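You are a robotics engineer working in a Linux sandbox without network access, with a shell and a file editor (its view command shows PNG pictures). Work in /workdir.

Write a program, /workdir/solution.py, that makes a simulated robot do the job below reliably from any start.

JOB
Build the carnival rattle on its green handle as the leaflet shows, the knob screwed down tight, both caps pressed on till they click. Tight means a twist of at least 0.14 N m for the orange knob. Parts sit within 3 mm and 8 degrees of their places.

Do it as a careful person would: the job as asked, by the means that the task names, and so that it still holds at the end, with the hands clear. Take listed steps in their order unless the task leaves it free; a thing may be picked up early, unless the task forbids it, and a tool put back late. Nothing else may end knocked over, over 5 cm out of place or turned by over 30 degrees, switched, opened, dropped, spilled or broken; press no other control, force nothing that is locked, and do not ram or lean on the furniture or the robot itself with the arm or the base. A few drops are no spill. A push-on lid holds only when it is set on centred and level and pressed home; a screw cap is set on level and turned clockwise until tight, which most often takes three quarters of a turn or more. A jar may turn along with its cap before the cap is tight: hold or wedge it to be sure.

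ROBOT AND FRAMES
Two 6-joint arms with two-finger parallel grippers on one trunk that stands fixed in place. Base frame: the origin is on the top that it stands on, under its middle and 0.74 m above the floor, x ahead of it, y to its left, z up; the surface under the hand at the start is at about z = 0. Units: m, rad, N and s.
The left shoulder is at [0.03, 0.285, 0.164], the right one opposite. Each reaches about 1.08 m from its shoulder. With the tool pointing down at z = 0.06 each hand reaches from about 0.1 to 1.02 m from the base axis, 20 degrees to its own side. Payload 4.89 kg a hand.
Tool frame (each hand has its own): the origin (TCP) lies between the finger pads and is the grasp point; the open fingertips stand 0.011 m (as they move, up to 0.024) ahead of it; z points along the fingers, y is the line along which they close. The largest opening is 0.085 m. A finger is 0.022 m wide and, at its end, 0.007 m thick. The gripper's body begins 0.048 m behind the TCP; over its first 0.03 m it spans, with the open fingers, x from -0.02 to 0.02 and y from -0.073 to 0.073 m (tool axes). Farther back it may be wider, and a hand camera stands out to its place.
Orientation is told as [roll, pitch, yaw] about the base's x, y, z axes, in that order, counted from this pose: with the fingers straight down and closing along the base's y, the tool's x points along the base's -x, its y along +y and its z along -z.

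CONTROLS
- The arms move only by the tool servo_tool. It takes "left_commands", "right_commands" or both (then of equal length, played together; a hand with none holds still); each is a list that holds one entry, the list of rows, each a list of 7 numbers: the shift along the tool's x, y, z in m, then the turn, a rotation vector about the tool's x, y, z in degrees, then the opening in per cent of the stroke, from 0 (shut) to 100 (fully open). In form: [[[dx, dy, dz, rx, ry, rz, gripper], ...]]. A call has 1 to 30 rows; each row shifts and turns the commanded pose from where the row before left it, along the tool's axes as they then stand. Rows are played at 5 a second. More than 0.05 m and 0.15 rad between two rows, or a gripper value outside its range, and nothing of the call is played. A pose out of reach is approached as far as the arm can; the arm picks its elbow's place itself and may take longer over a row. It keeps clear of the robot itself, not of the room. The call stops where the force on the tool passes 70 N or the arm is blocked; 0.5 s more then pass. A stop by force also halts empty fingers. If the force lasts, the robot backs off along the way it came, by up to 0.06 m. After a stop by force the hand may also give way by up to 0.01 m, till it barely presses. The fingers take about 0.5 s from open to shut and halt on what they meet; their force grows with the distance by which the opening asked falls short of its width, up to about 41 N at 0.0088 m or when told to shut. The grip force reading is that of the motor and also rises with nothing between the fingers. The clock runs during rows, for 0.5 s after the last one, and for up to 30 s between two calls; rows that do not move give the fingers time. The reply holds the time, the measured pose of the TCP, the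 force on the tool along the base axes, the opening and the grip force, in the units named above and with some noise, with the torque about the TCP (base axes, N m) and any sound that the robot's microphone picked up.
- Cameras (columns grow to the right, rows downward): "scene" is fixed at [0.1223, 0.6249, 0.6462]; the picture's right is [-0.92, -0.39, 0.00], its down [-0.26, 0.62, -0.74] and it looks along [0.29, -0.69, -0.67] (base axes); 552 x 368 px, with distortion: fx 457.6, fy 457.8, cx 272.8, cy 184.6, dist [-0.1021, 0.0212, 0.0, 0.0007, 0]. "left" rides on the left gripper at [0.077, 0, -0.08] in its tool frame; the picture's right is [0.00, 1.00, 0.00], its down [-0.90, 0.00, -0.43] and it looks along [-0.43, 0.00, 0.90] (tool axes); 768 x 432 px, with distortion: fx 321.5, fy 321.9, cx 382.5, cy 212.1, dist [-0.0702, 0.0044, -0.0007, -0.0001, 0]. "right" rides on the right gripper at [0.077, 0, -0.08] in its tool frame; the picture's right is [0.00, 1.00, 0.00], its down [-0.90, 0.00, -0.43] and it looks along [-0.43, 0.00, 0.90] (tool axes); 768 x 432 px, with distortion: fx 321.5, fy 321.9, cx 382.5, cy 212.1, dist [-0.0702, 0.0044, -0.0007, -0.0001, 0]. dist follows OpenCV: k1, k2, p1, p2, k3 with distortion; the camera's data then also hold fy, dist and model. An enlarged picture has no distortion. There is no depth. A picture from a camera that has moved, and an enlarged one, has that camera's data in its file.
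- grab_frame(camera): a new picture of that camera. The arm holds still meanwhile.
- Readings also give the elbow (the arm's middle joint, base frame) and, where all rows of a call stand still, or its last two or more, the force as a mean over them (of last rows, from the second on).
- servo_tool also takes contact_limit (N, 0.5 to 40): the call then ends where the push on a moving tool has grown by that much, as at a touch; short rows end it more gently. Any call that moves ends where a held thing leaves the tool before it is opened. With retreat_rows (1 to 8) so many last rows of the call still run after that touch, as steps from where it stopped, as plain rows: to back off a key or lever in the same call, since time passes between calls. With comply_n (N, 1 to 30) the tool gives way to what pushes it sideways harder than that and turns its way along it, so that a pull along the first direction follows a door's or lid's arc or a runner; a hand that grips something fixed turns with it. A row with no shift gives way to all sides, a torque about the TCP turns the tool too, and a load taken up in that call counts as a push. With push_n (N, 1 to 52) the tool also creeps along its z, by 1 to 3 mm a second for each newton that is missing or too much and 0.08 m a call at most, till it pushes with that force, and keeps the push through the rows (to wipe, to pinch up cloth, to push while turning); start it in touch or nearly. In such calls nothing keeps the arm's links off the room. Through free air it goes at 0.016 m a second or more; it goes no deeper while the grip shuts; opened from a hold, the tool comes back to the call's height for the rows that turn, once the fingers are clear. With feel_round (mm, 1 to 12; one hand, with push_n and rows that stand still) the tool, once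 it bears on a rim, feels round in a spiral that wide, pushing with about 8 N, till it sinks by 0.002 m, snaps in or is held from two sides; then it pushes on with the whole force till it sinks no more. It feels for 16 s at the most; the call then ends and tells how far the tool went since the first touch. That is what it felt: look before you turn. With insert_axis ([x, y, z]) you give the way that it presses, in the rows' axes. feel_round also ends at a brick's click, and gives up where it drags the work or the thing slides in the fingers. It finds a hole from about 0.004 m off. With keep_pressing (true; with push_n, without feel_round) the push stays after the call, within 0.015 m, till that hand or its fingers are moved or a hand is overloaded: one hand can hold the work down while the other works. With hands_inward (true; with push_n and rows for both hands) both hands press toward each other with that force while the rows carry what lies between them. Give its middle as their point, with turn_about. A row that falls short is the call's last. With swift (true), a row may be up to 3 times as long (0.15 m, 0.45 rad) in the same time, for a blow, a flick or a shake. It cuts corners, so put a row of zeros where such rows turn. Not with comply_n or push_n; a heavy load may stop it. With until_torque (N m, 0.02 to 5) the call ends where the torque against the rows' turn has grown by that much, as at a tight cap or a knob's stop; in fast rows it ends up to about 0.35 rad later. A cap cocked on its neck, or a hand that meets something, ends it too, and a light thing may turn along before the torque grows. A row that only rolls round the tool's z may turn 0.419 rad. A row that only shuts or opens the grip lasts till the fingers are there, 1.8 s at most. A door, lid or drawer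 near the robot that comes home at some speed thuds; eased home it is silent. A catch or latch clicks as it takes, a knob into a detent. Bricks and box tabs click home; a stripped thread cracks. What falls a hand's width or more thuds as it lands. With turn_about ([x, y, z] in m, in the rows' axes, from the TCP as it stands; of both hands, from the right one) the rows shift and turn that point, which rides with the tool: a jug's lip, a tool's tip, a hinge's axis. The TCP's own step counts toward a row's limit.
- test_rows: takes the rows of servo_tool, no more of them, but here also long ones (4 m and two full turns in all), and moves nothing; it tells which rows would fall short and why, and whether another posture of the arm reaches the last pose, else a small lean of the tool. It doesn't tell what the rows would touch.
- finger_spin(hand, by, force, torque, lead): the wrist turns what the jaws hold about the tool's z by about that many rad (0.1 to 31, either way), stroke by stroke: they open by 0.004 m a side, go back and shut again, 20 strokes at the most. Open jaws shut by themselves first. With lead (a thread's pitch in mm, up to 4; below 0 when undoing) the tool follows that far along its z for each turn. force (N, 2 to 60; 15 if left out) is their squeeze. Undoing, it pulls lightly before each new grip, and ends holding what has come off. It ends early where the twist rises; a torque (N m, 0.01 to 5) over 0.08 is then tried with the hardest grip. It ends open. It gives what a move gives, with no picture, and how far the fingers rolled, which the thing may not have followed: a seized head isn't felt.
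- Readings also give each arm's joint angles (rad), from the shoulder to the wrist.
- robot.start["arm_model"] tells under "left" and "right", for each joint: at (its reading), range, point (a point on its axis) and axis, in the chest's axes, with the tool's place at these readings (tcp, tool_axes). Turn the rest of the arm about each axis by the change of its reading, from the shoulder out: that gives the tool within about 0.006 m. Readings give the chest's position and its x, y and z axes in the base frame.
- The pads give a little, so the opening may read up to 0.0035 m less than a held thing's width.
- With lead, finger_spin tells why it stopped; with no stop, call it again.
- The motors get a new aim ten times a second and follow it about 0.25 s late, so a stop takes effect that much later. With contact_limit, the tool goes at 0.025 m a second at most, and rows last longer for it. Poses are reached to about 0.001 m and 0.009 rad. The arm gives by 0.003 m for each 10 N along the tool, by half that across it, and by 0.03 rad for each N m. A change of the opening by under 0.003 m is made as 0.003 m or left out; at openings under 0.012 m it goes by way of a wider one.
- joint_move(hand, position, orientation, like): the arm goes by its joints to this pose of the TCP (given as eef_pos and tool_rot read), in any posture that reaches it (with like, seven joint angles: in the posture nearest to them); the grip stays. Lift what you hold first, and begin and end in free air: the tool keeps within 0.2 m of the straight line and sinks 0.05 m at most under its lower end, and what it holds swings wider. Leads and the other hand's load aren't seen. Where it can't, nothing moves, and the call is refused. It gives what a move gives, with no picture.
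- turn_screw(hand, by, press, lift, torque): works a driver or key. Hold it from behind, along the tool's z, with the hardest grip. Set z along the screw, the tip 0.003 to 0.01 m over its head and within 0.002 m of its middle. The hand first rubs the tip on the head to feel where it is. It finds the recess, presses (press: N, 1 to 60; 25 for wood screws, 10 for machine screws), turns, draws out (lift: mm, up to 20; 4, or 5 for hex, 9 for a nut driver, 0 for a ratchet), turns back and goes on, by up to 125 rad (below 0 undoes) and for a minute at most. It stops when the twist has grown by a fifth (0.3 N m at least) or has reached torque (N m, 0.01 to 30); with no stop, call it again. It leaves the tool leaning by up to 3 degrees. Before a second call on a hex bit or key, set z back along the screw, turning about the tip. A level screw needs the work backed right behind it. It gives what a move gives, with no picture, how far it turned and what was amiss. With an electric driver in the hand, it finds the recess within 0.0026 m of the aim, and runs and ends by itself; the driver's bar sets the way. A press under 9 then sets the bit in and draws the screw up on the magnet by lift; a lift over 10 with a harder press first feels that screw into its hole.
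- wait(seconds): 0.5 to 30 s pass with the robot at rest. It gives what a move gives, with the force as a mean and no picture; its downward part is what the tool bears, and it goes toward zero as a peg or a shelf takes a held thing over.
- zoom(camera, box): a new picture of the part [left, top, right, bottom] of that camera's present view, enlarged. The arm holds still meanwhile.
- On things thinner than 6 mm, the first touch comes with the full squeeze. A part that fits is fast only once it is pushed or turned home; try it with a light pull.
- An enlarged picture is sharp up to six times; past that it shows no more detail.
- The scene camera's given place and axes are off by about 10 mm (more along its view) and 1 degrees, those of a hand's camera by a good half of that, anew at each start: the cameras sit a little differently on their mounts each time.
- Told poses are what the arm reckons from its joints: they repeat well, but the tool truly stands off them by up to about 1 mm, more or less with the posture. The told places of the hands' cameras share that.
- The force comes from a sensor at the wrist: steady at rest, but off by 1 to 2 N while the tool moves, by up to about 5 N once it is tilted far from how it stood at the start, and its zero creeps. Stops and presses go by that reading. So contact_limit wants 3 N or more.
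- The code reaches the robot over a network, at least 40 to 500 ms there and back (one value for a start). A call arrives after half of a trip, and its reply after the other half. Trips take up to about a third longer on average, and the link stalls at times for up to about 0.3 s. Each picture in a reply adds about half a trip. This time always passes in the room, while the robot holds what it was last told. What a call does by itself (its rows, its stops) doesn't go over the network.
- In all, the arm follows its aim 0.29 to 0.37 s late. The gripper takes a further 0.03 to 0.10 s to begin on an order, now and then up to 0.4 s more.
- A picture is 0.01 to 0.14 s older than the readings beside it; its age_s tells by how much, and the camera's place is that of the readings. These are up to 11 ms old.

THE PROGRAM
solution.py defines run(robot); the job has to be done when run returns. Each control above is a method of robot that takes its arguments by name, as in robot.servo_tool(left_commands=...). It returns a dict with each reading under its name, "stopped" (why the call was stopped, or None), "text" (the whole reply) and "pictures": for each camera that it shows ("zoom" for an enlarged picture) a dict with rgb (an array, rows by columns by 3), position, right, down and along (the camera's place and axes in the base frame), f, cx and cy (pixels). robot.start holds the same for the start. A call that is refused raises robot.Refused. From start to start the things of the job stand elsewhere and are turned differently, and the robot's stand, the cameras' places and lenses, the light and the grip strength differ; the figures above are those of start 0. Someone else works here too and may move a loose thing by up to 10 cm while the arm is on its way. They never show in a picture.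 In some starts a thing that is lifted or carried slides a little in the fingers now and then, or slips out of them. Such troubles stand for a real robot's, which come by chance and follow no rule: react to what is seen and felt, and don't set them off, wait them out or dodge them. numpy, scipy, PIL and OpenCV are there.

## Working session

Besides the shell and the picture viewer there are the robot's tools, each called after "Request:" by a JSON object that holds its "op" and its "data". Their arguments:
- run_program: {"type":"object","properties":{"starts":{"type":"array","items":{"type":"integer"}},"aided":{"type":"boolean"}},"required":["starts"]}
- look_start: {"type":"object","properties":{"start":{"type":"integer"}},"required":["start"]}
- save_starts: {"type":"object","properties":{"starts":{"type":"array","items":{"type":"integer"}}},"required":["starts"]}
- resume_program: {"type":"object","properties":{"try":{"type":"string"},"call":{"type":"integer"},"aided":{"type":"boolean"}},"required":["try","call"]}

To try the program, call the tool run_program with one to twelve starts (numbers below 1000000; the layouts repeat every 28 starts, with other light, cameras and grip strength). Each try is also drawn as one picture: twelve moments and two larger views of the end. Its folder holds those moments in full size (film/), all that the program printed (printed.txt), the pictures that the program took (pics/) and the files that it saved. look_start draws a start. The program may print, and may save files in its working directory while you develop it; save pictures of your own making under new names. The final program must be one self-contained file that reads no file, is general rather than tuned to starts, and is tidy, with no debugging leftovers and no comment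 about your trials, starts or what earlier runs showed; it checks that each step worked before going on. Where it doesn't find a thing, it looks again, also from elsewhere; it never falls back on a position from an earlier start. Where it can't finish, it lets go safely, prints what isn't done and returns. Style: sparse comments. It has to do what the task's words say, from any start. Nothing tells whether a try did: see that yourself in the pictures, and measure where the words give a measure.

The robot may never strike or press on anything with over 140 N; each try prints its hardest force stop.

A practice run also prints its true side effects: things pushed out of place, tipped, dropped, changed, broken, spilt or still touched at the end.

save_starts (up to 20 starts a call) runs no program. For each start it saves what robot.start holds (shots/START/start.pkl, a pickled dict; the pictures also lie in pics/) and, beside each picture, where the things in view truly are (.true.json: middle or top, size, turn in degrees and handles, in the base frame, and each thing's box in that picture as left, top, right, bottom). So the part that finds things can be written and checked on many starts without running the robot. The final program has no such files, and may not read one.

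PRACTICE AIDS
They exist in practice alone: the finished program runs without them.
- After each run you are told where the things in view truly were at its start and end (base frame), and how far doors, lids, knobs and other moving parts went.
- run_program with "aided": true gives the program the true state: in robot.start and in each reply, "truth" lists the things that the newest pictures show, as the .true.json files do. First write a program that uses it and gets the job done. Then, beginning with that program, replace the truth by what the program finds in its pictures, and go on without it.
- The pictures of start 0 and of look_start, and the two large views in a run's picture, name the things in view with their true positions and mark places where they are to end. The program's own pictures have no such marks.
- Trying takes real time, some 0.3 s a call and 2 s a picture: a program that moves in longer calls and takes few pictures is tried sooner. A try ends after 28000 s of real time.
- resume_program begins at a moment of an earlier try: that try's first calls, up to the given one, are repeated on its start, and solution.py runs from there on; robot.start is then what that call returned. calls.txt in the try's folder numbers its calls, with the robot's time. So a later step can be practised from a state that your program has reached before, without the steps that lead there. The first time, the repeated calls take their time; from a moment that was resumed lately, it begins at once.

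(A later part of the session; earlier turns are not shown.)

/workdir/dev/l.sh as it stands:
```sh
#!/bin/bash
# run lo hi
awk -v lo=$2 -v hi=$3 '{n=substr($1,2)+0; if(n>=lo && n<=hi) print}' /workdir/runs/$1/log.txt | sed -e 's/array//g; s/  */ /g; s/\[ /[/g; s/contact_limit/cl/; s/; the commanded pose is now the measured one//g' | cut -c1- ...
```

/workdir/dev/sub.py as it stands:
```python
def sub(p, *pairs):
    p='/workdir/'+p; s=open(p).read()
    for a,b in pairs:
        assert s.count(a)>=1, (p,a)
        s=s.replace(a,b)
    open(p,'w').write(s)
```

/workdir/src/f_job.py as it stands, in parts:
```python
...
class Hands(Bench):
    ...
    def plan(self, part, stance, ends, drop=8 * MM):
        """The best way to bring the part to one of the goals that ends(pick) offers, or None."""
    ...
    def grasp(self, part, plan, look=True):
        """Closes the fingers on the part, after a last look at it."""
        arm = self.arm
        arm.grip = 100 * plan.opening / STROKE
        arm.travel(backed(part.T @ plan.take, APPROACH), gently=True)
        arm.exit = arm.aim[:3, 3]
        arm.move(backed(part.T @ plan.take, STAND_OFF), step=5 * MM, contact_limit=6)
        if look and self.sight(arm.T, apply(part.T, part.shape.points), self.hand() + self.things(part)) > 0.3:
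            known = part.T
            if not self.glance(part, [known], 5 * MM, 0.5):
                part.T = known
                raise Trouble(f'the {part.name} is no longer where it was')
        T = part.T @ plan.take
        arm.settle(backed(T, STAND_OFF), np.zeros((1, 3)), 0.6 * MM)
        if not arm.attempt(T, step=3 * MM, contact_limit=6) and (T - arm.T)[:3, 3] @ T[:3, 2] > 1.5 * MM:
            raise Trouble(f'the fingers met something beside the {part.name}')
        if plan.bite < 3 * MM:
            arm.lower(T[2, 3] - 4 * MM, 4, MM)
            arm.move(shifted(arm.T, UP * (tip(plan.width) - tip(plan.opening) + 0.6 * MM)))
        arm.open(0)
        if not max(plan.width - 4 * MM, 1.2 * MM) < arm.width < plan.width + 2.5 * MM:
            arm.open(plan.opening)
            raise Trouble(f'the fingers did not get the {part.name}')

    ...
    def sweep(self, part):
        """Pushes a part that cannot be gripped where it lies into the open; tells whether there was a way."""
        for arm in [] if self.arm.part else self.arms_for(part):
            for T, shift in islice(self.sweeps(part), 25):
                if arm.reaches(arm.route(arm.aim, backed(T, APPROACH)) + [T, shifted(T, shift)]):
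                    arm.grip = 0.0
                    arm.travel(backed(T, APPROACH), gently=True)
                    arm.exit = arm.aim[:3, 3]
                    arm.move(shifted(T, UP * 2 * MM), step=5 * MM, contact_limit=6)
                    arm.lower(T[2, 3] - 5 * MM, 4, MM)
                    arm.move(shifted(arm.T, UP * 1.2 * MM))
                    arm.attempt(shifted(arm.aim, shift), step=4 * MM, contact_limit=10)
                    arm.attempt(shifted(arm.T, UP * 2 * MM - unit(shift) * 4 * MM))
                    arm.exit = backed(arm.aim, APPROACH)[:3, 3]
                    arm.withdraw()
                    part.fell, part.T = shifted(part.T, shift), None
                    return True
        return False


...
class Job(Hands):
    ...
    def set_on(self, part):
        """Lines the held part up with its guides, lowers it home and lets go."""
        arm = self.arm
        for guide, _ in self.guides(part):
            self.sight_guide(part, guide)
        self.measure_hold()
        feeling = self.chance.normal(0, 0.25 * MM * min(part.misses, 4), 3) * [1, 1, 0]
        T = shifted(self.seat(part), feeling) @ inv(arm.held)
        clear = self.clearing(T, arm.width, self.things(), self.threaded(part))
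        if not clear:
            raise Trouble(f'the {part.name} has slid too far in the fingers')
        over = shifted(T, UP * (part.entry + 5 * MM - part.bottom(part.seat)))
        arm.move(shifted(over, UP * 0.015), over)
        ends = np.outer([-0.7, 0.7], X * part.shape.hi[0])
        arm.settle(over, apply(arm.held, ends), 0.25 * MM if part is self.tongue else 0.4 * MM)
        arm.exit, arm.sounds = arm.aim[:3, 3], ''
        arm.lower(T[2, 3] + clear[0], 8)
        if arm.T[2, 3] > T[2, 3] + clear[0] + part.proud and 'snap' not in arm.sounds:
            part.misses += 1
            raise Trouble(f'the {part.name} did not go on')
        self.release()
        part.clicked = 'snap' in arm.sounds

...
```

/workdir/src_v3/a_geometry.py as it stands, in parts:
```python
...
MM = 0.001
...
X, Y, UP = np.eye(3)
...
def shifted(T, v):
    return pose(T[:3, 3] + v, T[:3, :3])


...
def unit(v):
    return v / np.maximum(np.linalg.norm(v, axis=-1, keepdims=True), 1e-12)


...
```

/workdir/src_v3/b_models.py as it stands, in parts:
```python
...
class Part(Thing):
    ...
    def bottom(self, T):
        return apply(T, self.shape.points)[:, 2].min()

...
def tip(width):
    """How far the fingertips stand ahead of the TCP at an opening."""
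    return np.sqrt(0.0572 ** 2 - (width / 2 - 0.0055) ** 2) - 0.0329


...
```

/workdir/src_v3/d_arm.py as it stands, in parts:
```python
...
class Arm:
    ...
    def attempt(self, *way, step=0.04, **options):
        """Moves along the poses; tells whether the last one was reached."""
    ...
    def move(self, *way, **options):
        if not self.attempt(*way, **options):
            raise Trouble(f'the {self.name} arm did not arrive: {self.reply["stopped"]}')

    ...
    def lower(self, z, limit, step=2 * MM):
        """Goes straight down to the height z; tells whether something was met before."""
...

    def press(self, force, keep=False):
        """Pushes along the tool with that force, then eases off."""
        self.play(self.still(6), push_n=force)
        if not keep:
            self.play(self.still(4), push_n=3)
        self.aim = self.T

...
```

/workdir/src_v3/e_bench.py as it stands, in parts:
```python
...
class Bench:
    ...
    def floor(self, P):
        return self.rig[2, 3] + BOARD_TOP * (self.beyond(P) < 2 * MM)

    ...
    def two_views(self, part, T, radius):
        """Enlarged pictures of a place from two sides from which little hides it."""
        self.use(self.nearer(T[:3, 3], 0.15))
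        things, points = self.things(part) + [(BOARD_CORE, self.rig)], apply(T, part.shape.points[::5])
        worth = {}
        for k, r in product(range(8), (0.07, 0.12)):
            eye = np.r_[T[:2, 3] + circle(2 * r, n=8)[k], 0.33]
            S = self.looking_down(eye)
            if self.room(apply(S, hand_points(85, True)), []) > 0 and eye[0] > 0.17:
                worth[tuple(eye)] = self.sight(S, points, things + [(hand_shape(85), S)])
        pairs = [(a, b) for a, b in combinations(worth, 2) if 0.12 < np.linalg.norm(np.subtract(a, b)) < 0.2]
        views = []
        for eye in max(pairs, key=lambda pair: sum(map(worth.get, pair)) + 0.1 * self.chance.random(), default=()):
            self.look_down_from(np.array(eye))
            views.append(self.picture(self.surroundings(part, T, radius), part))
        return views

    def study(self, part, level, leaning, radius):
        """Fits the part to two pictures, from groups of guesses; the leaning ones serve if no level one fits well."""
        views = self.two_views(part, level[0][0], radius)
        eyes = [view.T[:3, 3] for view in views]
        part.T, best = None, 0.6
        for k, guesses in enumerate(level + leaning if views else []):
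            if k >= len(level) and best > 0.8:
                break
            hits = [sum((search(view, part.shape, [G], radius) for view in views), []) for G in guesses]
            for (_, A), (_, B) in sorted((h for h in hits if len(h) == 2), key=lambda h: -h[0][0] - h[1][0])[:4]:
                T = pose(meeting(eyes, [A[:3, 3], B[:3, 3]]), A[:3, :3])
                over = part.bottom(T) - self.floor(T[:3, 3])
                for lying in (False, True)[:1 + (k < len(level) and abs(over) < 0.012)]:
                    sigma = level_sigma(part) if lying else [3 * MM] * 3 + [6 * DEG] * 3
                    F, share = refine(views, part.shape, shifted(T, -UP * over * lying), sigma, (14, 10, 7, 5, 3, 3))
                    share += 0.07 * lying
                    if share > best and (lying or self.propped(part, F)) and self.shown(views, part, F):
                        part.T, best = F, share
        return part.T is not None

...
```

```bash
cd /workdir; grep -E "DROP|TRUTH|TROUBLE|\] study tongue|\] plan |> (hand_over|sweep|set_aside)|\] held|passed|70" runs/025_start0/log.txt | grep -E "DROP|TRUTH|TROUBLE|\] study|\] plan |> (hand_over|sweep|set_aside)|\] held|stopped" | sed -n '/DROP/,$p' | sed -e 's/array//g; s/  */ /g' | cut -c1-200
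```

```text
[140 293s] DROP tongue [ 24.53 -34.1 214.34]
[141 295s] TROUBLE the tongue slipped out of the fingers
[143 298s] TRUTH thin wooden tongue [ 56.16 -93.29 7.64] {'yaw': -116.0, 'tilt': 80, 'foot_top_z': [0.0, 0.016]}
[153 310s] study tongue None
[157 320s] study tongue None
[161 330s] study tongue None
[165 339s] study tongue None
[167 345s] TRUTH thin wooden tongue [ 56.16 -93.29 7.64] {'yaw': -116.0, 'tilt': 80, 'foot_top_z': [0.0, 0.016]}
[173 360s] study tongue None
[177 370s] study tongue None
[181 380s] study tongue None
[186 393s] study tongue None
[188 400s] TRUTH thin wooden tongue [ 56.16 -93.29 7.64] {'yaw': -116.0, 'tilt': 80, 'foot_top_z': [0.0, 0.016]}
[193 412s] study tongue None
[197 423s] study tongue None
[201 432s] study tongue None
[205 441s] study tongue None
[207 448s] TRUTH thin wooden tongue [ 56.16 -93.29 7.64] {'yaw': -116.0, 'tilt': 80, 'foot_top_z': [0.0, 0.016]}
[212 460s] study tongue None
[216 468s] study tongue None
[220 478s] study tongue None
[224 488s] study tongue None
[226 495s] TRUTH thin wooden tongue [ 56.16 -93.29 7.64] {'yaw': -116.0, 'tilt': 80, 'foot_top_z': [0.0, 0.016]}
[232 510s] study tongue None
[236 520s] study tongue None
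[240 529s] study tongue (([ 55.55, -93.12, 7.77]), ([ 28.8, 104.9, 121.6]), 83)
[242 540s] >> hand_over:tongue
[244 541s] plan right cost 3.23 heading/lean [(63, 8), (180, 45)] tilt 45 bite 2.1 open 10
[257 575s] held [-45.94 -0.31 16.19] axis [ 0.6 -57.29]
[266 598s] plan left cost 0.29 heading/lean [(-89, 0)] tilt 0 bite 1000.0 open -3
[267 602s] DROP tongue [108.93 39.06 221.54]
[268 604s] TROUBLE the tongue slipped out of the fingers
[270 607s] TRUTH thin wooden tongue [99.6 62.59 12.64] {'yaw': -74.0, 'tilt': 90, 'foot_top_z': [0.011, 0.014]}
[280 620s] study tongue (([98.71, 62.08, 12.69]), ([ 17. , -118.5, -118.5]), 90)
[282 628s] >> hand_over:tongue
[284 629s] plan right cost 4.03 heading/lean [(107, 6), (0, 45)] tilt 45 bite 1.4 open 10
[293 653s] TROUBLE the fingers did not get the tongue
[298 662s] TRUTH thin wooden tongue [101.57 52.58 12.64] {'yaw': -80.0, 'tilt': 90, 'foot_top_z': [0.011, 0.014]}
[308 675s] study tongue (([101.66, 52.21, 12.08]), ([ 10.1, -122.3, -122.4]), 90)
[309 683s] >> hand_over:tongue
[311 686s] >> set_aside:tongue
[313 688s] >> set_aside:washer
[315 690s] plan right cost 1.03 heading/lean [(90, 0), (30, 0)] tilt 0 bite 4.0 open 10
[326 716s] held [-0.36 -0.01 22.34] axis [-0.15 -0.05]
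[335 739s] >> hand_over:tongue
[337 742s] >> set_aside:tongue
[339 745s] >> sweep:tongue
[353 778s] TRUTH thin wooden tongue [73.62 72.66 12.64] {'yaw': -84.0, 'tilt': 90, 'foot_top_z': [0.011, 0.014]}
[358 789s] study tongue (([73.83, 72.56, 12.16]), ([ 6.2, -124.3, -124.4]), 90)
[359 798s] >> hand_over:tongue
[361 800s] >> set_aside:tongue
[363 803s] >> set_aside:first cap
[364 803s] plan left cost 0.38 heading/lean [(-30, 0), (-30, 0)] tilt 0 bite 7.0 open 10
[376 832s] held [ 2.44 0.04 21.71] axis [ 0.46 -0.35]
[386 858s] >> hand_over:tongue
[388 860s] >> set_aside:tongue
[390 863s] >> set_aside:second cap
[391 863s] plan left cost 0.05 heading/lean [(-38, 0), (-45, 0)] tilt 0 bite 7.0 open 10
[403 891s] held [-0.68 0.08 21.21] axis [ 0.34 -0.58]
[413 917s] >> hand_over:tongue
[415 920s] >> set_aside:tongue
[417 922s] >> sweep:tongue
[431 956s] TRUTH thin wooden tongue [136.66 85.49 12.64] {'yaw': -82.0, 'tilt': 90, 'foot_top_z': [0.011, 0.014]}
[436 968s] study tongue (([136.53, 85.24, 12.05]), ([89.9, 6.5, 6.4]), 90)
[437 976s] >> hand_over:tongue
[439 979s] >> set_aside:tongue
[441 982s] >> set_aside:knob
[443 983s] plan right cost 0.35 heading/lean [(2, 0), (45, 0)] tilt 0 bite 11.0 open 10
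[454 1008s] held [ 5.24 -0.06 17.98] axis [ 0.33 -0.23]
[462 1028s] TROUBLE there is no way to take the tongue
[464 1031s] TRUTH thin wooden tongue [136.66 85.49 12.64] {'yaw': -82.0, 'tilt': 90, 'foot_top_z': [0.011, 0.014]}
[475 1045s] study tongue (([136.65, 85.52, 14.02]), ([ 8.8, -123.2, -122.8]), 90)
[476 1055s] >> hand_over:tongue
[478 1056s] plan right cost 5.59 heading/lean [(-82, 6), (0, 45)] tilt 45 bite 2.5 open 10
[491 1088s] held [16.7 -0.35 24.23] axis [ 0.12 57.3 ]
[501 1111s] plan left cost 0.42 heading/lean [(-90, 0)] tilt 0 bite 1000.0 open -3
[502 1113s] DROP tongue [ 15.17 51.72 259.84]
[503 1115s] TROUBLE the tongue slipped out of the fingers
[505 1118s] TRUTH thin wooden tongue [27.66 84.79 12.64] {'yaw': -6.0, 'tilt': 90, 'foot_top_z': [0.011, 0.014]}
[516 1131s] study tongue (([26.93, 83.52, 12.25]), ([72.2, 64.7, 64.6]), 90)
[518 1139s] >> hand_over:tongue
[520 1142s] >> set_aside:tongue
[522 1145s] >> sweep:tongue
[536 1179s] TRUTH thin wooden tongue [30.66 86.78 12.64] {'yaw': -6.0, 'tilt': 90, 'foot_top_z': [0.011, 0.014]}
[541 1190s] study tongue (([31.16, 86.26, 12.3 ]), ([72. , 64.7, 64.7]), 90)
[542 1196s] >> hand_over:tongue
[544 1199s] >> set_aside:tongue
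[546 1201s] >> sweep:tongue
[560 1236s] TRUTH thin wooden tongue [34.67 88.77 12.64] {'yaw': -6.0, 'tilt': 90, 'foot_top_z': [0.011, 0.014]}
[565 1247s] study tongue (([35.72, 88.29, 12.51]), ([ 66.4, -73.6, -73.8]), 90)
[566 1252s] >> hand_over:tongue
[568 1255s] >> set_aside:tongue
[570 1258s] >> sweep:tongue
[584 1293s] TRUTH thin wooden tongue [39.68 91.76 12.64] {'yaw': -6.0, 'tilt': 90, 'foot_top_z': [0.011, 0.014]}
[589 1304s] study tongue (([40.03, 91.36, 12.44]), ([ 66.4, -73.6, -73.6]), 90)
[590 1309s] >> hand_over:tongue
[592 1310s] plan right cost 5.48 heading/lean [(174, 0), (0, 45)] tilt 45 bite 1.3 open 10
[603 1337s] servo r 2 p [308.7 -52.6 34.8] r [ 0. 0. 174.4] F [-1.4 0.8 1.5] M [-0.11 -0.2 -0.01] w 0.0225 stopped in row 2 (right hand): the force on the tool passed its limit at 70 N (the readings a
[608 1349s] held [20.45 -0.22 21.26] axis [ 0.03 -57.3 ]
[618 1372s] plan left cost 0.47 heading/lean [(-90, 1)] tilt 0 bite 1000.0 open -3
[623 1378s] held [-29.61 -0.06 18.97] axis [ 0.93 -0.06]
[633 1397s] study tongue (([ 69.35, 0.78, 113.62]), ([0.5, 0.2, 0.2]), 1)
```

```bash
cd /workdir && grep -E "DROP|TRUTH|TROUBLE|\] study tongue|\] plan |> (hand_over|sweep|set_aside)|\] held" runs/025_start7/log.txt | sed -n '/DROP/,$p' | sed -e 's/array//g; s/  */ /g' | cut -c1-200
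```

```text
[151 300s] DROP tongue [ 87. 30.65 215.12]
[152 301s] TROUBLE the tongue slipped out of the fingers
[154 305s] TRUTH thin wooden tongue [71.64 82.79 12.72] {'yaw': -96.0, 'tilt': 90, 'foot_top_z': [0.011, 0.014]}
[164 318s] study tongue (([71.59, 83.13, 12.21]), ([ 6.2, 124.4, 124.5]), 90)
[165 328s] >> hand_over:tongue
[166 329s] >> set_aside:tongue
[167 330s] >> sweep:tongue
[180 363s] TRUTH thin wooden tongue [32.67 93.9 12.72] {'yaw': -97.0, 'tilt': 90, 'foot_top_z': [0.011, 0.014]}
[185 372s] study tongue (([33.34, 94.59, 12.5 ]), ([ 8.2, 123.3, 123.3]), 90)
[186 377s] >> hand_over:tongue
[187 377s] plan left cost 3.66 heading/lean [(-98, 0), (-180, 45)] tilt 45 bite 1.3 open 10
[203 412s] held [-45.2 0.59 20.94] axis [ 0.38 57.29]
[212 436s] plan right cost 0.47 heading/lean [(90, 0)] tilt 0 bite 1000.0 open -3
[213 439s] DROP tongue [ 73.08 23.29 236.12]
[214 441s] TROUBLE the tongue slipped out of the fingers
[216 444s] TRUTH thin wooden tongue [-69.41 64.17 12.72] {'yaw': 104.0, 'tilt': 90, 'foot_top_z': [0.011, 0.014]}
[226 458s] study tongue (([-68.42, 65.09, 12.93]), ([ 13.9, -120.2, -120. ]), 90)
[228 466s] >> hand_over:tongue
[230 467s] plan left cost 3.07 heading/lean [(-76, 0), (0, 45)] tilt 45 bite 1.9 open 10
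[244 500s] held [-45.94 0.05 20.9 ] axis [-0.02 57.3 ]
[255 531s] plan right cost 0.41 heading/lean [(91, 0)] tilt 0 bite 1000.0 open -3
[256 534s] DROP tongue [ 70.62 37. 239.82]
[257 535s] TROUBLE the tongue slipped out of the fingers
[259 540s] TRUTH thin wooden tongue [110.61 70.69 12.72] {'yaw': -54.0, 'tilt': 90, 'foot_top_z': [0.011, 0.014]}
[269 553s] study tongue (([111.64, 70.37, 12.23]), ([ 34. , -107.1, -107.2]), 90)
[270 562s] >> hand_over:tongue
[272 564s] >> set_aside:tongue
[274 567s] >> set_aside:washer
[276 568s] plan right cost 1.03 heading/lean [(0, 0), (30, 0)] tilt 0 bite 4.0 open 10
[290 598s] held [ 0.15 -0.04 21.86] axis [-0.03 -0. ]
[299 621s] >> hand_over:tongue
[301 624s] >> set_aside:tongue
[303 626s] >> sweep:tongue
[317 657s] TRUTH thin wooden tongue [105.61 73.7 12.72] {'yaw': -50.0, 'tilt': 90, 'foot_top_z': [0.011, 0.014]}
[322 668s] study tongue (([105.7 , 73.95, 12.13]), ([ 37.8, -104.3, -104.4]), 90)
[323 673s] >> hand_over:tongue
[325 675s] >> set_aside:tongue
[327 678s] >> sweep:tongue
[341 708s] TRUTH thin wooden tongue [100.62 76.72 12.72] {'yaw': -47.0, 'tilt': 90, 'foot_top_z': [0.011, 0.014]}
[346 719s] study tongue (([101.85, 76.62, 12.85]), ([ 39.7, -102.5, -102.3]), 90)
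[347 724s] >> hand_over:tongue
[349 726s] plan right cost 3.47 heading/lean [(-47, 0), (0, 45)] tilt 45 bite 1.5 open 10
[362 756s] held [48.68 0.29 21.28] axis [-0.26 57.29]
[371 777s] plan left cost 0.42 heading/lean [(-89, 0)] tilt 0 bite 1000.0 open -3
[376 783s] held [-12.09 0.25 17. ] axis [-2.04 0.12]
[381 795s] TROUBLE the tongue did not go on
[385 799s] plan left cost 0.78 heading/lean [(-90, 2)] tilt 0 bite 1000.0 open -3
[390 803s] held [-12.15 0.25 14.47] axis [7.78 0.01]
[400 823s] TROUBLE the tongue did not go on
[404 827s] plan left cost 0.96 heading/lean [(-90, 8)] tilt 0 bite 1000.0 open -3
[409 831s] held [-11.53 0.11 17.68] axis [17.73 -0.25]
[419 850s] study tongue (([ 72.86, 0.37, 114.11]), ([ 0.8, -5.8, 0.3]), 6)
[423 855s] study tongue None
[423 855s] TROUBLE the tongue is not seen in its place
[425 857s] TRUTH thin wooden tongue [ 71.42 -0.21 124.72] {'yaw': -90.0, 'tilt': 167, 'foot_top_z': [0.102, 0.149]}
[436 872s] study tongue None
[440 880s] study tongue None
[444 890s] study tongue (([50.38, 8.36, 96.96]), ([91.8, 0.2, 0.2]), 88)
[445 900s] >> hand_over:tongue
[446 902s] >> set_aside:tongue
[447 905s] >> sweep:tongue
[461 949s] TRUTH thin wooden tongue [ 71.42 -0.21 124.72] {'yaw': -90.0, 'tilt': 167, 'foot_top_z': [0.102, 0.149]}
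[466 960s] study tongue (([ 83.64, 0.49, 126.28]), ([ 0.7, -12.5, 0.1]), 13)
[467 960s] plan right cost 1.0 heading/lean [(-90, 13), (90, 0)] tilt 0 bite 16.0 open 10
[482 995s] held [-12.05 -0.15 27.56] axis [-0.19 -0.03]
[493 1016s] study tongue (([ 69.89, 0. , 118.44]), ([-0.2, -3.3, 0.5]), 3)
[497 1021s] study tongue (([ 67.62, 0.01, 121. ]), ([0.2, 5. , 0.6]), 5)
[497 1021s] TROUBLE the tongue is not seen in its place
[499 1023s] TRUTH thin wooden tongue [ 73.42 -0.21 125.72] {'yaw': 91.0, 'tilt': 167, 'foot_top_z': [0.102, 0.149]}
[510 1037s] study tongue (([ 74.32, 1.33, 127.3 ]), ([ -8.7, 2. , 177.3]), 6)
[511 1037s] plan right cost 0.94 heading/lean [(88, 6), (90, 0)] tilt 0 bite 16.0 open 10
[514 1050s] TROUBLE the tongue is no longer where it was
[518 1057s] TRUTH thin wooden tongue [ 73.42 -0.21 125.72] {'yaw': 91.0, 'tilt': 167, 'foot_top_z': [0.102, 0.149]}
[529 1070s] study tongue None
[533 1080s] study tongue (([ 70.12, -0.1 , 119.17]), ([ 6.2, -0.4, -179.4]), 4)
[534 1080s] plan right cost 0.71 heading/lean [(91, 4), (90, 0)] tilt 0 bite 16.0 open 10
[538 1090s] TROUBLE the tongue is no longer where it was
[542 1098s] TRUTH thin wooden tongue [ 73.42 -0.21 125.72] {'yaw': 91.0, 'tilt': 167, 'foot_top_z': [0.102, 0.149]}
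[553 1112s] study tongue None
[557 1122s] study tongue (([ 74.38, -0.19, 116.01]), ([-0.8, -2.5, 0.5]), 3)
[558 1122s] plan right cost 1.01 heading/lean [(91, 3), (90, 0)] tilt 0 bite 16.0 open 10
[562 1132s] TROUBLE the tongue is no longer where it was
[567 1141s] TRUTH thin wooden tongue [ 73.42 -0.21 125.72] {'yaw': 91.0, 'tilt': 167, 'foot_top_z': [0.102, 0.149]}
[578 1156s] study tongue None
[582 1164s] study tongue (([ 74.2 , 8.4 , 126.92]), ([ 53.6, -13.9, 7.8]), 55)
[583 1174s] >> hand_over:tongue
[584 1174s] plan left cost 4.88 heading/lean [(-94, 39), (0, 45)] tilt 45 bite 5.5 open 10
[588 1187s] TROUBLE the tongue is no longer where it was
[593 1196s] TRUTH thin wooden tongue [ 73.42 -0.21 125.72] {'yaw': 91.0, 'tilt': 167, 'foot_top_z': [0.102, 0.149]}
[604 1210s] study tongue None
[608 1220s] study tongue (([ 74.35, -0.08, 117.73]), ([-0.4, -4.7, 0.9]), 5)
[609 1220s] plan left cost 0.66 heading/lean [(-89, 5), (-90, 0)] tilt 0 bite 16.0 open 10
[624 1246s] held [-14.58 0.38 4.92] axis [20.88 0.08]
[637 1269s] study tongue (([ 72.97, 0.71, 114.87]), ([-0.2, -0.7, 0.5]), 1)
```

```bash
cd /workdir && dev/l.sh 025_start0 284 294 200; echo; dev/l.sh 025_start0 522 535 260 | grep -v test_rows; echo; dev/l.sh 025_start0 596 605 330; echo; dev/l.sh 025_start7 362 401 200
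```

```text
[284 629s] plan right cost 4.03 heading/lean [(107, 6), (0, 45)] tilt 45 bite 1.4 open 10
[284 629s] >>> grasp:tongue
[285 635s] servo r 16 p [314.8 -167.3 207.8] r [0. -5.9 106.5] F [-1.6 0.8 1.7] M [-0.15 -0.23 -0.03] w 0.0327 
[286 640s] servo r 22 {'cl': 8} p [315.5 -167.4 106.8] r [0.1 -5.9 106.4] F [-1. 1.1 1.9] M [-0.21 -0.16 0. ] w 0.0327 
[287 643s] servo r 10 {'cl': 6} p [313.9 -162.8 63.9] r [0. -5.9 106.4] F [-1.4 0.6 1.4] M [-0.12 -0.21 -0.01] w 0.0327 
[287 643s] >>>> glance:tongue
[288 643s] fit 288 grasp:tongue/glance:tongue 0.72 270 (([99.02, 62.37, 14.18]), ([16.87, -118.58, -118.65]))
[288 643s] glance tongue (([99.02, 62.37, 14.18]), ([16.9, -118.6, -118.7]), 90)
[289 646s] servo r 10 {'cl': 6} p [313.1 -160.8 39.5] r [0. -5.9 106.4] F [-1.4 0.4 1.6] M [-0.09 -0.2 -0.01] w 0.0327 
[290 648s] servo r 5 {'cl': 4} p [313.3 -160.8 35.6] r [0. -5.9 106.4] F [-1.1 1.1 1.5] M [-0.19 -0.14 -0.01] w 0.0327 
[291 649s] servo r 2 p [313.4 -161. 36.5] r [0. -5.9 106.4] F [-1.2 1.1 1.6] M [-0.17 -0.19 -0.02] w 0.0327 
[292 651s] servo r 2 p [313.2 -160.8 37.8] r [0. -5.9 106.4] F [-1.8 0.2 6.4] M [-0.15 -0.21 -0.03] w 0.0 
[293 653s] servo r 2 p [313.3 -160.8 38. ] r [0.1 -5.9 106.4] F [-0.5 0.5 1.3] M [-0.11 -0.08 -0.02] w 0.0321 
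[293 653s] TROUBLE the fingers did not get the tongue
[293 653s] PRINT Trying again: the fingers did not get the tongue
[294 655s] servo r 5 p [313.8 -162.3 57.1] r [0. -5.9 106.4] F [-0.7 1. 1.1] M [-0.16 -0.09 -0.03] w 0.0321 

[522 1145s] servo r 2 p [419.6 -680.2 380. ] r [0.1 0.1 0.1] F [-1.2 1.5 1.1] M [-0.22 -0.17 -0.01] w 0.0303 
[522 1145s] >> sweep:tongue
[523 1146s] servo l 2 p [420. 680.4 380.6] r [0. 0. 0.1] F [-0.1 -0.2 -0.2] M [0.04 -0.02 -0.03] w 0.0852 
[525 1154s] servo r 20 p [323.9 34.2 207.5] r [-0.5 30. 29.8] F [1.2 0.4 1.4] M [-0.04 0.07 -0.05] w 0.0 
[526 1159s] servo r 23 {'cl': 8} p [323.3 32.6 99.7] r [0.2 30. 30.1] F [1.4 1.1 1.8] M [-0.11 0.08 -0.01] w 0.0 
[527 1163s] servo r 15 {'cl': 6} p [291.6 16.3 40.6] r [0.2 30. 30.1] F [0.6 1.3 1.5] M [-0.15 0.01 0.02] w 0.0 
[528 1165s] servo r 7 {'cl': 4} p [291.6 16.1 36.9] r [0.2 30. 30.1] F [0.5 1. 2.7] M [-0.13 0. 0.01] w 0.0 stopped in row 6 (right hand): the force on the tool changed by as much as was asked; the commanded pose now lies on the row's line, as far along as the
[529 1166s] servo r 2 p [291.7 16.4 37.9] r [0.2 30. 30.1] F [0.8 1.5 1.6] M [-0.18 0.01 0.04] w 0.0 
[530 1170s] servo r 14 {'cl': 10} p [317.8 -28.8 38.4] r [0.3 30. 30.1] F [-0.1 2. 3.8] M [-0.13 0.07 0. ] w 0.0 
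[531 1171s] servo r 2 p [315.5 -25.5 40.4] r [0.2 30. 30.1] F [0.8 0.8 1.5] M [-0.08 0.02 -0.02] w 0.0 
[532 1173s] servo r 6 p [324.8 -20.4 57.9] r [0.2 30. 30.1] F [0.5 0.8 1.5] M [-0.08 -0.02 -0.01] w 0.0 
[533 1175s] servo r 4 p [346. -8.5 100.7] r [0.2 30. 30.1] F [0.9 0.7 1.4] M [-0.09 0.05 -0.02] w 0.0 
[534 1177s] servo r 4 p [345.8 -7.4 210.9] r [0.2 29.9 30.1] F [0.3 1.2 1.5] M [-0.14 -0.04 0.01] w 0.0 
[534 1177s] >> scan
[535 1179s] servo r 6 p [335.4 -82. 307.6] r [-0.3 21.6 0. ] F [0.8 1.7 1.4] M [-0.26 0.03 0.07] w 0.0852 

[596 1325s] fit 596 grasp:tongue/glance:tongue 0.66 198 (([40.23, 91.05, 12.17]), ([66.43, -73.54, -73.64]))
[596 1325s] glance tongue (([40.23, 91.05, 12.17]), ([66.4, -73.5, -73.6]), 90)
[597 1327s] servo r 4 p [308.8 -52.1 63.1] r [0. 0. 174.2] F [-0.3 1.5 1.7] M [-0.2 -0.05 -0.03] w 0.0321 
[598 1329s] servo r 4 p [308.1 -52.8 62.9] r [-0.1 0. 174.4] F [-0.2 1.9 1.8] M [-0.25 -0.04 -0.03] w 0.0321 
[599 1332s] servo r 10 {'cl': 6} p [308.4 -52.6 36.7] r [-0.1 0. 174.4] F [-0.5 1.2 1.8] M [-0.18 -0.08 -0.02] w 0.0321 
[600 1333s] servo r 5 {'cl': 4} p [308.3 -52.5 33.8] r [0. 0. 174.4] F [-1.5 1.1 4. ] M [-0.25 -0.09 -0.02] w 0.0324 
[601 1335s] servo r 3 {'cl': 4} p [308.3 -52.4 33.8] r [0.1 0. 174.4] F [-2. 0.6 6.9] M [-0.28 -0.07 -0.02] w 0.0324 
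[602 1336s] servo r 2 p [308.3 -52.5 33.9] r [0. 0. 174.5] F [-0.8 0.9 1.2] M [-0.18 -0.12 -0.01] w 0.0324 
[603 1337s] servo r 2 p [308.7 -52.6 34.8] r [0. 0. 174.4] F [-1.4 0.8 1.5] M [-0.11 -0.2 -0.01] w 0.0225 stopped in row 2 (right hand): the force on the tool passed its limit at 70 N (the readings are from after the stop) stops so far: 1, the hardest at 70 N | stopped in row 2 (right hand): the force on the tool passed its limi
[604 1339s] servo r 5 p [308.6 -52.6 55.4] r [0. 0. 174.5] F [-0.6 1.2 1.1] M [-0.16 -0.08 -0.03] w 0.0225 stops so far: 1, the hardest at 70 N
[605 1341s] servo r 4 p [308.5 -52.8 107.5] r [0. 0. 174.4] F [-0.8 0.9 0.9] M [-0.14 -0.11 -0.03] w 0.0225 stops so far: 1, the hardest at 70 N

[362 756s] fit 362 hand_over:tongue/measure_hold 0.96 159 (([37.54, 90.66, 271.95]), ([34.48, -35.35, -84.62]))
[362 756s] held [48.68 0.29 21.28] axis [-0.26 57.29]
[362 756s] >>> grasp:tongue
[363 761s] servo l 17 p [365.4 59.9 336.9] r [-44.6 0.9 0.1] F [1.6 -2. -0.5] M [0.16 0.16 -0.15] w 0.0211 
[364 763s] servo l 10 {'cl': 6} p [365.9 28.7 305.2] r [-44.7 0.9 0.1] F [1.7 -1.2 1. ] M [0.23 0.17 -0.17] w 0.0211 
[365 766s] servo l 10 {'cl': 6} p [366. 10.1 286.4] r [-44.7 0.4 0.2] F [1. -0.9 0.7] M [0.18 0.1 -0.09] w 0.0211 
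[366 768s] servo l 2 p [365.9 10.2 286.3] r [-44.8 0.5 0.7] F [1.8 -0.3 0.7] M [0.12 0.26 -0.18] w 0.0032 
[367 769s] servo r 2 p [427.4 -17.4 287.5] r [45.1 -0.3 -0.3] F [-0.9 -1.6 -0.2] M [0.18 -0.06 -0.12] w 0.0301 
[368 771s] servo r 6 p [426.3 -32.1 301.2] r [45.1 -0.2 -0.3] F [-0.6 -1.4 -0.5] M [0.2 -0.01 -0.09] w 0.0301 
[369 773s] servo r 4 p [426.4 -66.9 336.2] r [45.2 -0.3 -0.3] F [-0.7 -0.9 -0.4] M [0.13 -0.03 -0.09] w 0.0301 
[370 777s] servo r 17 p [422. -680.9 379.1] r [0.2 0.1 0. ] F [0.4 0.7 0.6] M [-0.09 0.07 -0.02] w 0.0301 
[370 777s] >> plan:tongue
[371 777s] plan left cost 0.42 heading/lean [(-89, 0)] tilt 0 bite 1000.0 open -3
[371 777s] >> set_on:tongue
[371 777s] >>> sight_guide:tongue:block
[372 781s] servo l 15 p [254.1 -55.1 216.3] r [0. -0.8 -89.5] F [1. -0.7 -0.4] M [0.11 0.14 0.01] w 0.0029 
[373 781s] fit 373 set_on:tongue/sight_guide:tongue:block 0.94 424 (([118.98, 0.51, 114.96]), ([0.15, -0.18, 0.34]))
[373 781s] >>> sight_guide:tongue
[374 783s] servo l 3 p [287.7 -24.2 215.2] r [0. -0.3 -89.4] F [0.7 -1.2 -0.8] M [0.17 0.08 0.01] w 0.0029 
[375 783s] fit 375 set_on:tongue/sight_guide:tongue 0.93 120 (([0.44, -0.04, 0.16]), ([-0. , 0.02, -0.16]))
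[375 783s] >>> measure_hold
[376 783s] fit 376 set_on:tongue/measure_hold 0.92 269 (([70.79, -0.13, 197.97]), ([-0.13, 1.75, 0.63]))
[376 783s] held [-12.09 0.25 17. ] axis [-2.04 0.12]
[377 787s] servo l 4 p [288.6 -24.4 159. ] r [-0.1 -1.9 -89.4] F [0. -0.6 -0.1] M [0.08 0.01 0.01] w 0.0029 
[378 788s] servo l 4 p [288.4 -24.7 158.6] r [0.1 -1.9 -89.6] F [0.4 -0.6 -0.4] M [0.1 0.07 0. ] w 0.0029 
[379 790s] servo l 4 p [288.2 -24.7 159.5] r [0. -2.4 -89.6] F [0.7 -0.2 -0.1] M [0.03 0.11 0. ] w 0.0029 
[380 792s] servo l 4 p [288.1 -24.3 158.7] r [0.1 -1.9 -90. ] F [0.5 -0.6 -0.1] M [0.08 0.09 0.01] w 0.0029 
[381 795s] servo l 16 {'cl': 8} p [288.3 -24.4 140.3] r [0.1 -2. -90. ] F [0.5 -0.8 0.9] M [0.11 0.07 0.01] w 0.0029 stopped in row 13 (left hand): the force on the tool changed by as much as was aske
[381 795s] TROUBLE the tongue did not go on
[381 795s] PRINT Trying again: the tongue did not go on
[382 797s] servo l 5 p [288.2 -23.9 159. ] r [0.1 -2.1 -90. ] F [0.7 -1.7 -1.1] M [0.24 0.1 -0.01] w 0.0029 
[383 798s] servo l 2 p [288.3 -24. 159. ] r [0.1 -2.1 -90. ] F [0.5 -1.2 -1.2] M [0.17 0.07 0. ] w 0.0029 
[384 799s] servo l 3 p [288. -23.8 212.3] r [0.1 -2.1 -90. ] F [0.9 -0.5 -1.3] M [0.07 0.12 -0.02] w 0.0029 
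[384 799s] > fit:tongue
[384 799s] >> plan:tongue
[385 799s] plan left cost 0.78 heading/lean [(-90, 2)] tilt 0 bite 1000.0 open -3
[385 799s] >> set_on:tongue
[385 799s] >>> sight_guide:tongue:block
[386 801s] servo l 4 p [253.3 -54.8 212.4] r [0.1 -2.1 -89.5] F [1.2 -0.1 0.5] M [0.02 0.19 -0.02] w 0.0029 
[387 801s] fit 387 set_on:tongue/sight_guide:tongue:block 0.93 434 (([118.93, 0.19, 115.14]), ([0.12, -0.15, 0.47]))
[387 801s] >>> sight_guide:tongue
[388 803s] servo l 3 p [287.6 -24. 212.8] r [0.1 -2. -90.1] F [0. -1.1 -0.3] M [0.15 -0.02 -0.02] w 0.0029 
[389 803s] fit 389 set_on:tongue/sight_guide:tongue 0.95 128 (([0.13, 0.26, 0.2 ]), ([-0.01, 0.01, -0.23]))
[389 803s] >>> measure_hold
[390 803s] fit 390 set_on:tongue/measure_hold 0.92 199 (([71.06, -0.35, 198.49]), ([0.07, -9.81, -0.16]))
[390 803s] held [-12.15 0.25 14.47] axis [7.78 0.01]
[391 806s] servo l 4 p [288.8 -27.2 157.8] r [0.4 7.7 -90. ] F [0. -0.2 -0.6] M [0.03 -0.01 0.02] w 0.0029 
[392 808s] servo l 4 p [287.3 -27.1 158.5] r [-0.1 7.7 -90.1] F [0.5 -0.7 -1.4] M [0.12 0.08 0.01] w 0.0029 
[393 810s] servo l 4 p [288. -27.3 158.3] r [-0.1 8.1 -89.7] F [0.6 -1.1 -0.6] M [0.15 0.08 0.01] w 0.0029 
[394 811s] servo l 4 p [288.1 -27. 158.4] r [0. 7.6 -89.8] F [0.8 -0.3 -1.2] M [0.06 0.11 0. ] w 0.0029 
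[395 813s] servo l 4 p [287.7 -27.7 157.9] r [0. 8.1 -89.9] F [0.5 0. -1.1] M [0.02 0.06 0.01] w 0.0029 
[396 815s] servo l 4 p [287.6 -27. 158.3] r [0. 7.5 -90.4] F [0.9 -0.8 -0.8] M [0.13 0.13 0.02] w 0.0029 
[397 816s] servo l 4 p [287.3 -26.8 159. ] r [0. 8.1 -90. ] F [0.3 -1.1 -1. ] M [0.18 0.04 0. ] w 0.0029 
[398 818s] servo l 4 p [288.4 -27. 158.1] r [0.1 7.6 -89.9] F [0.9 -0.8 -1.6] M [0.13 0.12 0.02] w 0.0029 
[399 820s] servo l 4 p [287.5 -27.2 157.8] r [0.1 8.1 -89.9] F [0.1 -0.3 -1.6] M [0.07 0. 0. ] w 0.0029 
[400 823s] servo l 16 {'cl': 8} p [287.9 -27.5 141.3] r [0.1 7.9 -89.9] F [0.2 -0.5 0.6] M [0.06 0.06 0.01] w 0.0029 stopped in row 12 (left hand): the force on the tool changed by as much as was aske
[400 823s] TROUBLE the tongue did not go on
[400 823s] PRINT Trying again: the tongue did not go on
[401 824s] servo l 5 p [286.9 -27.3 157.7] r [0.1 7.9 -89.9] F [0.5 -0.2 -0.8] M [0.05 0.07 -0.02] w 0.0029 
```

```bash
cd /workdir && python3 - <<'E'
import sys;sys.path.insert(0,'dev')
from sub import sub
sub('src/d_arm.py',
('''    def press(self, force, keep=False):''','''    def skim(self, height):
        """Feels for the surface just under the fingertips and rises that much over it."""
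        self.lower(self.T[2, 3] - 8 * MM, 4, MM)
        z = self.T[2, 3] + height
        for _ in range(4):
            if self.T[2, 3] < z - 0.2 * MM:
                self.attempt(shifted(self.aim, UP * (z - self.T[2, 3])))

    def press(self, force, keep=False):'''))
sub('src/f_job.py',
('''            arm.lower(T[2, 3] - 4 * MM, 4, MM)
            arm.move(shifted(arm.T, UP * (tip(plan.width) - tip(plan.opening) + 0.6 * MM)))
''','''            arm.skim(tip(plan.width) - tip(plan.opening) + 0.6 * MM)
'''),
('''                    arm.lower(T[2, 3] - 5 * MM, 4, MM)
                    arm.move(shifted(arm.T, UP * 1.2 * MM))
''','''                    arm.skim(0.4 * MM)
'''),
("arm.lower(T[2, 3] + clear[0], 8)","arm.lower(T[2, 3] + clear[0], 5 if part is self.tongue else 8)"))
sub('src/e_bench.py',
('''        views = []
        for eye in max(pairs, key=lambda pair: sum(map(worth.get, pair)) + 0.1 * self.chance.random(), default=()):
''','''
        def merit(pair):
            crosswise = np.linalg.norm(np.cross(unit(np.subtract(*pair)), T[:3, 0]))
            return sum(map(worth.get, pair)) + 0.7 * part.long * min(crosswise, 0.8) + 0.1 * self.chance.random()

        views = []
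        for eye in max(pairs, key=merit, default=()):
'''),
('''                    share += 0.07 * lying
''','''                    if lying:
                        F, share = shifted(F, UP * (self.floor(T[:3, 3]) - part.bottom(F))), share + 0.07
'''))
E
grep -E "\] (study|glance) tongue|fit .*(tongue)" runs/025_start0/log.txt | sed -n 3,60p | sed -e 's/array//g; s/  */ /g' | cut -c1-150; python3 dev/v.py 025_start0 143 165 4
```

```text
[130 275s] fit 130 grasp:tongue/glance:tongue 1.0 300 (([ 55.88, 130.61, 25.89]), ([ 0.11, 0.03, -0.13]))
[130 275s] glance tongue (([ 55.88, 130.61, 25.89]), ([ 0.1, 0. , -0.1]), 0)
[139 291s] fit 139 set_on:tongue/sight_guide:tongue:block 0.97 290 (([119.48, 1.11, 114.87]), ([-0.07, -0.21, -0.01]))
[145 298s] fit 145 scan/glance:tongue 0.19 259 (([ 59.76, 128.28, 26. ]), ([ 0.01, 0. , -0.15]))
[145 298s] glance tongue None
[153 310s] fit 151 scan/study:tongue 0.48 151 (([ 53.88, -17.89, 97.19]), ([ 0.87, 0.9 , -179.91]))
[153 310s] fit 153 scan/study:tongue 0.48 132 (([ 53.88, -17.89, 97.19]), ([ 0.87, 0.9 , -179.91]))
[153 310s] study tongue None
[157 320s] fit 155 scan/study:tongue 0.4 234 (([ 27.52, -15.99, 44.03]), ([-5.63, -1.48, -3.86]))
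[157 320s] fit 157 scan/study:tongue 0.4 0 (([ 27.52, -15.99, 44.03]), ([-5.63, -1.48, -3.86]))
[157 320s] study tongue None
[161 330s] fit 159 scan/study:tongue 0.46 231 (([245.03, 153.73, 18.95]), ([73.42, 55.55, -1.36]))
[161 330s] fit 161 scan/study:tongue 0.46 198 (([245.03, 153.73, 18.95]), ([73.42, 55.55, -1.36]))
[161 330s] study tongue None
[165 339s] fit 163 scan/study:tongue 0.17 193 (([227.59, 136.48, 19.01]), ([89.07, 22.25, -6.99]))
[165 339s] fit 165 scan/study:tongue 0.17 171 (([227.59, 136.48, 19.01]), ([89.07, 22.25, -6.99]))
[165 339s] study tongue None
[168 345s] fit 168 scan/glance:tongue 0.22 304 (([ 50.31, 130.31, 26.01]), ([-0.01, 0.06, -0.1 ]))
[168 345s] glance tongue None
[173 360s] fit 171 scan/study:tongue 0.03 369 (([-321.51, 59.71, 2.78]), ([ 31.77, 27.13, -97.35]))
[173 360s] fit 173 scan/study:tongue 0.03 296 (([-321.51, 59.71, 2.78]), ([ 31.77, 27.13, -97.35]))
[173 360s] study tongue None
[177 370s] fit 175 scan/study:tongue 0.38 110 (([ 19.36, -14.18, 70.62]), ([ 3.78, -1.3 , -1.17]))
[177 370s] fit 177 scan/study:tongue 0.38 40 (([ 19.36, -14.18, 70.62]), ([ 3.78, -1.3 , -1.17]))
[177 370s] study tongue None
[181 380s] fit 179 scan/study:tongue 0.01 243 (([-367.51, 173.28, 106.08]), ([67.91, 71.47, 71.16]))
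[181 380s] fit 181 scan/study:tongue 0.01 297 (([-367.51, 173.28, 106.08]), ([67.91, 71.47, 71.16]))
[181 380s] study tongue None
[186 393s] fit 184 scan/study:tongue 0.76 115 (([255.98, 151.23, 5.84]), ([ 0.85, -1.77, 179.91]))
[186 393s] fit 186 scan/study:tongue 0.76 207 (([255.98, 151.23, 5.84]), ([ 0.85, -1.77, 179.91]))
[186 393s] study tongue None
[189 400s] fit 189 scan/glance:tongue 0.26 350 (([ 52.67, 129.85, 26.01]), ([-0.01, 0.04, -0.36]))
[189 400s] glance tongue None
[193 412s] fit 191 scan/study:tongue 0.44 369 (([ 355.33, -134.53, -3.73]), ([-8.23, 29.75, 34.97]))
[193 412s] fit 193 scan/study:tongue 0.44 297 (([ 355.33, -134.53, -3.73]), ([-8.23, 29.75, 34.97]))
[193 412s] study tongue None
[197 423s] fit 195 scan/study:tongue 0.32 201 (([ 22.96, -15.54, 78.51]), ([ 7.35, 36.02, -1.91]))
[197 423s] fit 197 scan/study:tongue 0.32 154 (([ 22.96, -15.54, 78.51]), ([ 7.35, 36.02, -1.91]))
[197 423s] study tongue None
[201 432s] fit 199 scan/study:tongue 0.16 315 (([157.14, 8.37, 30.79]), ([ 88.91, -8.49, -12.64]))
[201 432s] fit 201 scan/study:tongue 0.16 180 (([157.14, 8.37, 30.79]), ([ 88.91, -8.49, -12.64]))
[201 432s] study tongue None
[205 441s] fit 203 scan/study:tongue 0.71 0 (([70.82, 9.17, 21.95]), ([ -0.02, -0.01, -14.72]))
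[205 441s] fit 205 scan/study:tongue 0.71 66 (([70.82, 9.17, 21.95]), ([ -0.02, -0.01, -14.72]))
[205 441s] study tongue None
[208 448s] fit 208 scan/glance:tongue 0.23 307 (([ 49.03, 124.04, 26.03]), ([ 0.01, 0. , -0.07]))
[208 448s] glance tongue None
[212 460s] fit 210 scan/study:tongue 0.21 216 (([-91.02, 129.51, 3.46]), ([ -1.37, 0.54, 118.96]))
[212 460s] fit 212 scan/study:tongue 0.21 156 (([-91.02, 129.51, 3.46]), ([ -1.37, 0.54, 118.96]))
[212 460s] study tongue None
[216 468s] fit 214 scan/study:tongue 0.28 0 (([ 39.67, -12.04, 46.02]), ([ -1.95, 127.44, 126.9 ]))
[216 468s] fit 216 scan/study:tongue 0.28 120 (([ 39.67, -12.04, 46.02]), ([ -1.95, 127.44, 126.9 ]))
[216 468s] study tongue None
[220 478s] fit 218 scan/study:tongue 0.56 10 (([277.38, 97.23, 1.9 ]), ([ 57.86, -98.94, -111.2 ]))
[220 478s] fit 220 scan/study:tongue 0.56 20 (([277.38, 97.23, 1.9 ]), ([ 57.86, -98.94, -111.2 ]))
[220 478s] study tongue None
[224 488s] fit 222 scan/study:tongue 1.0 0 (([73.71, 1.97, 70.53]), ([77.26, -4.89, 6.26]))
[224 488s] fit 224 scan/study:tongue 1.0 115 (([73.71, 1.97, 70.53]), ([77.26, -4.89, 6.26]))
```

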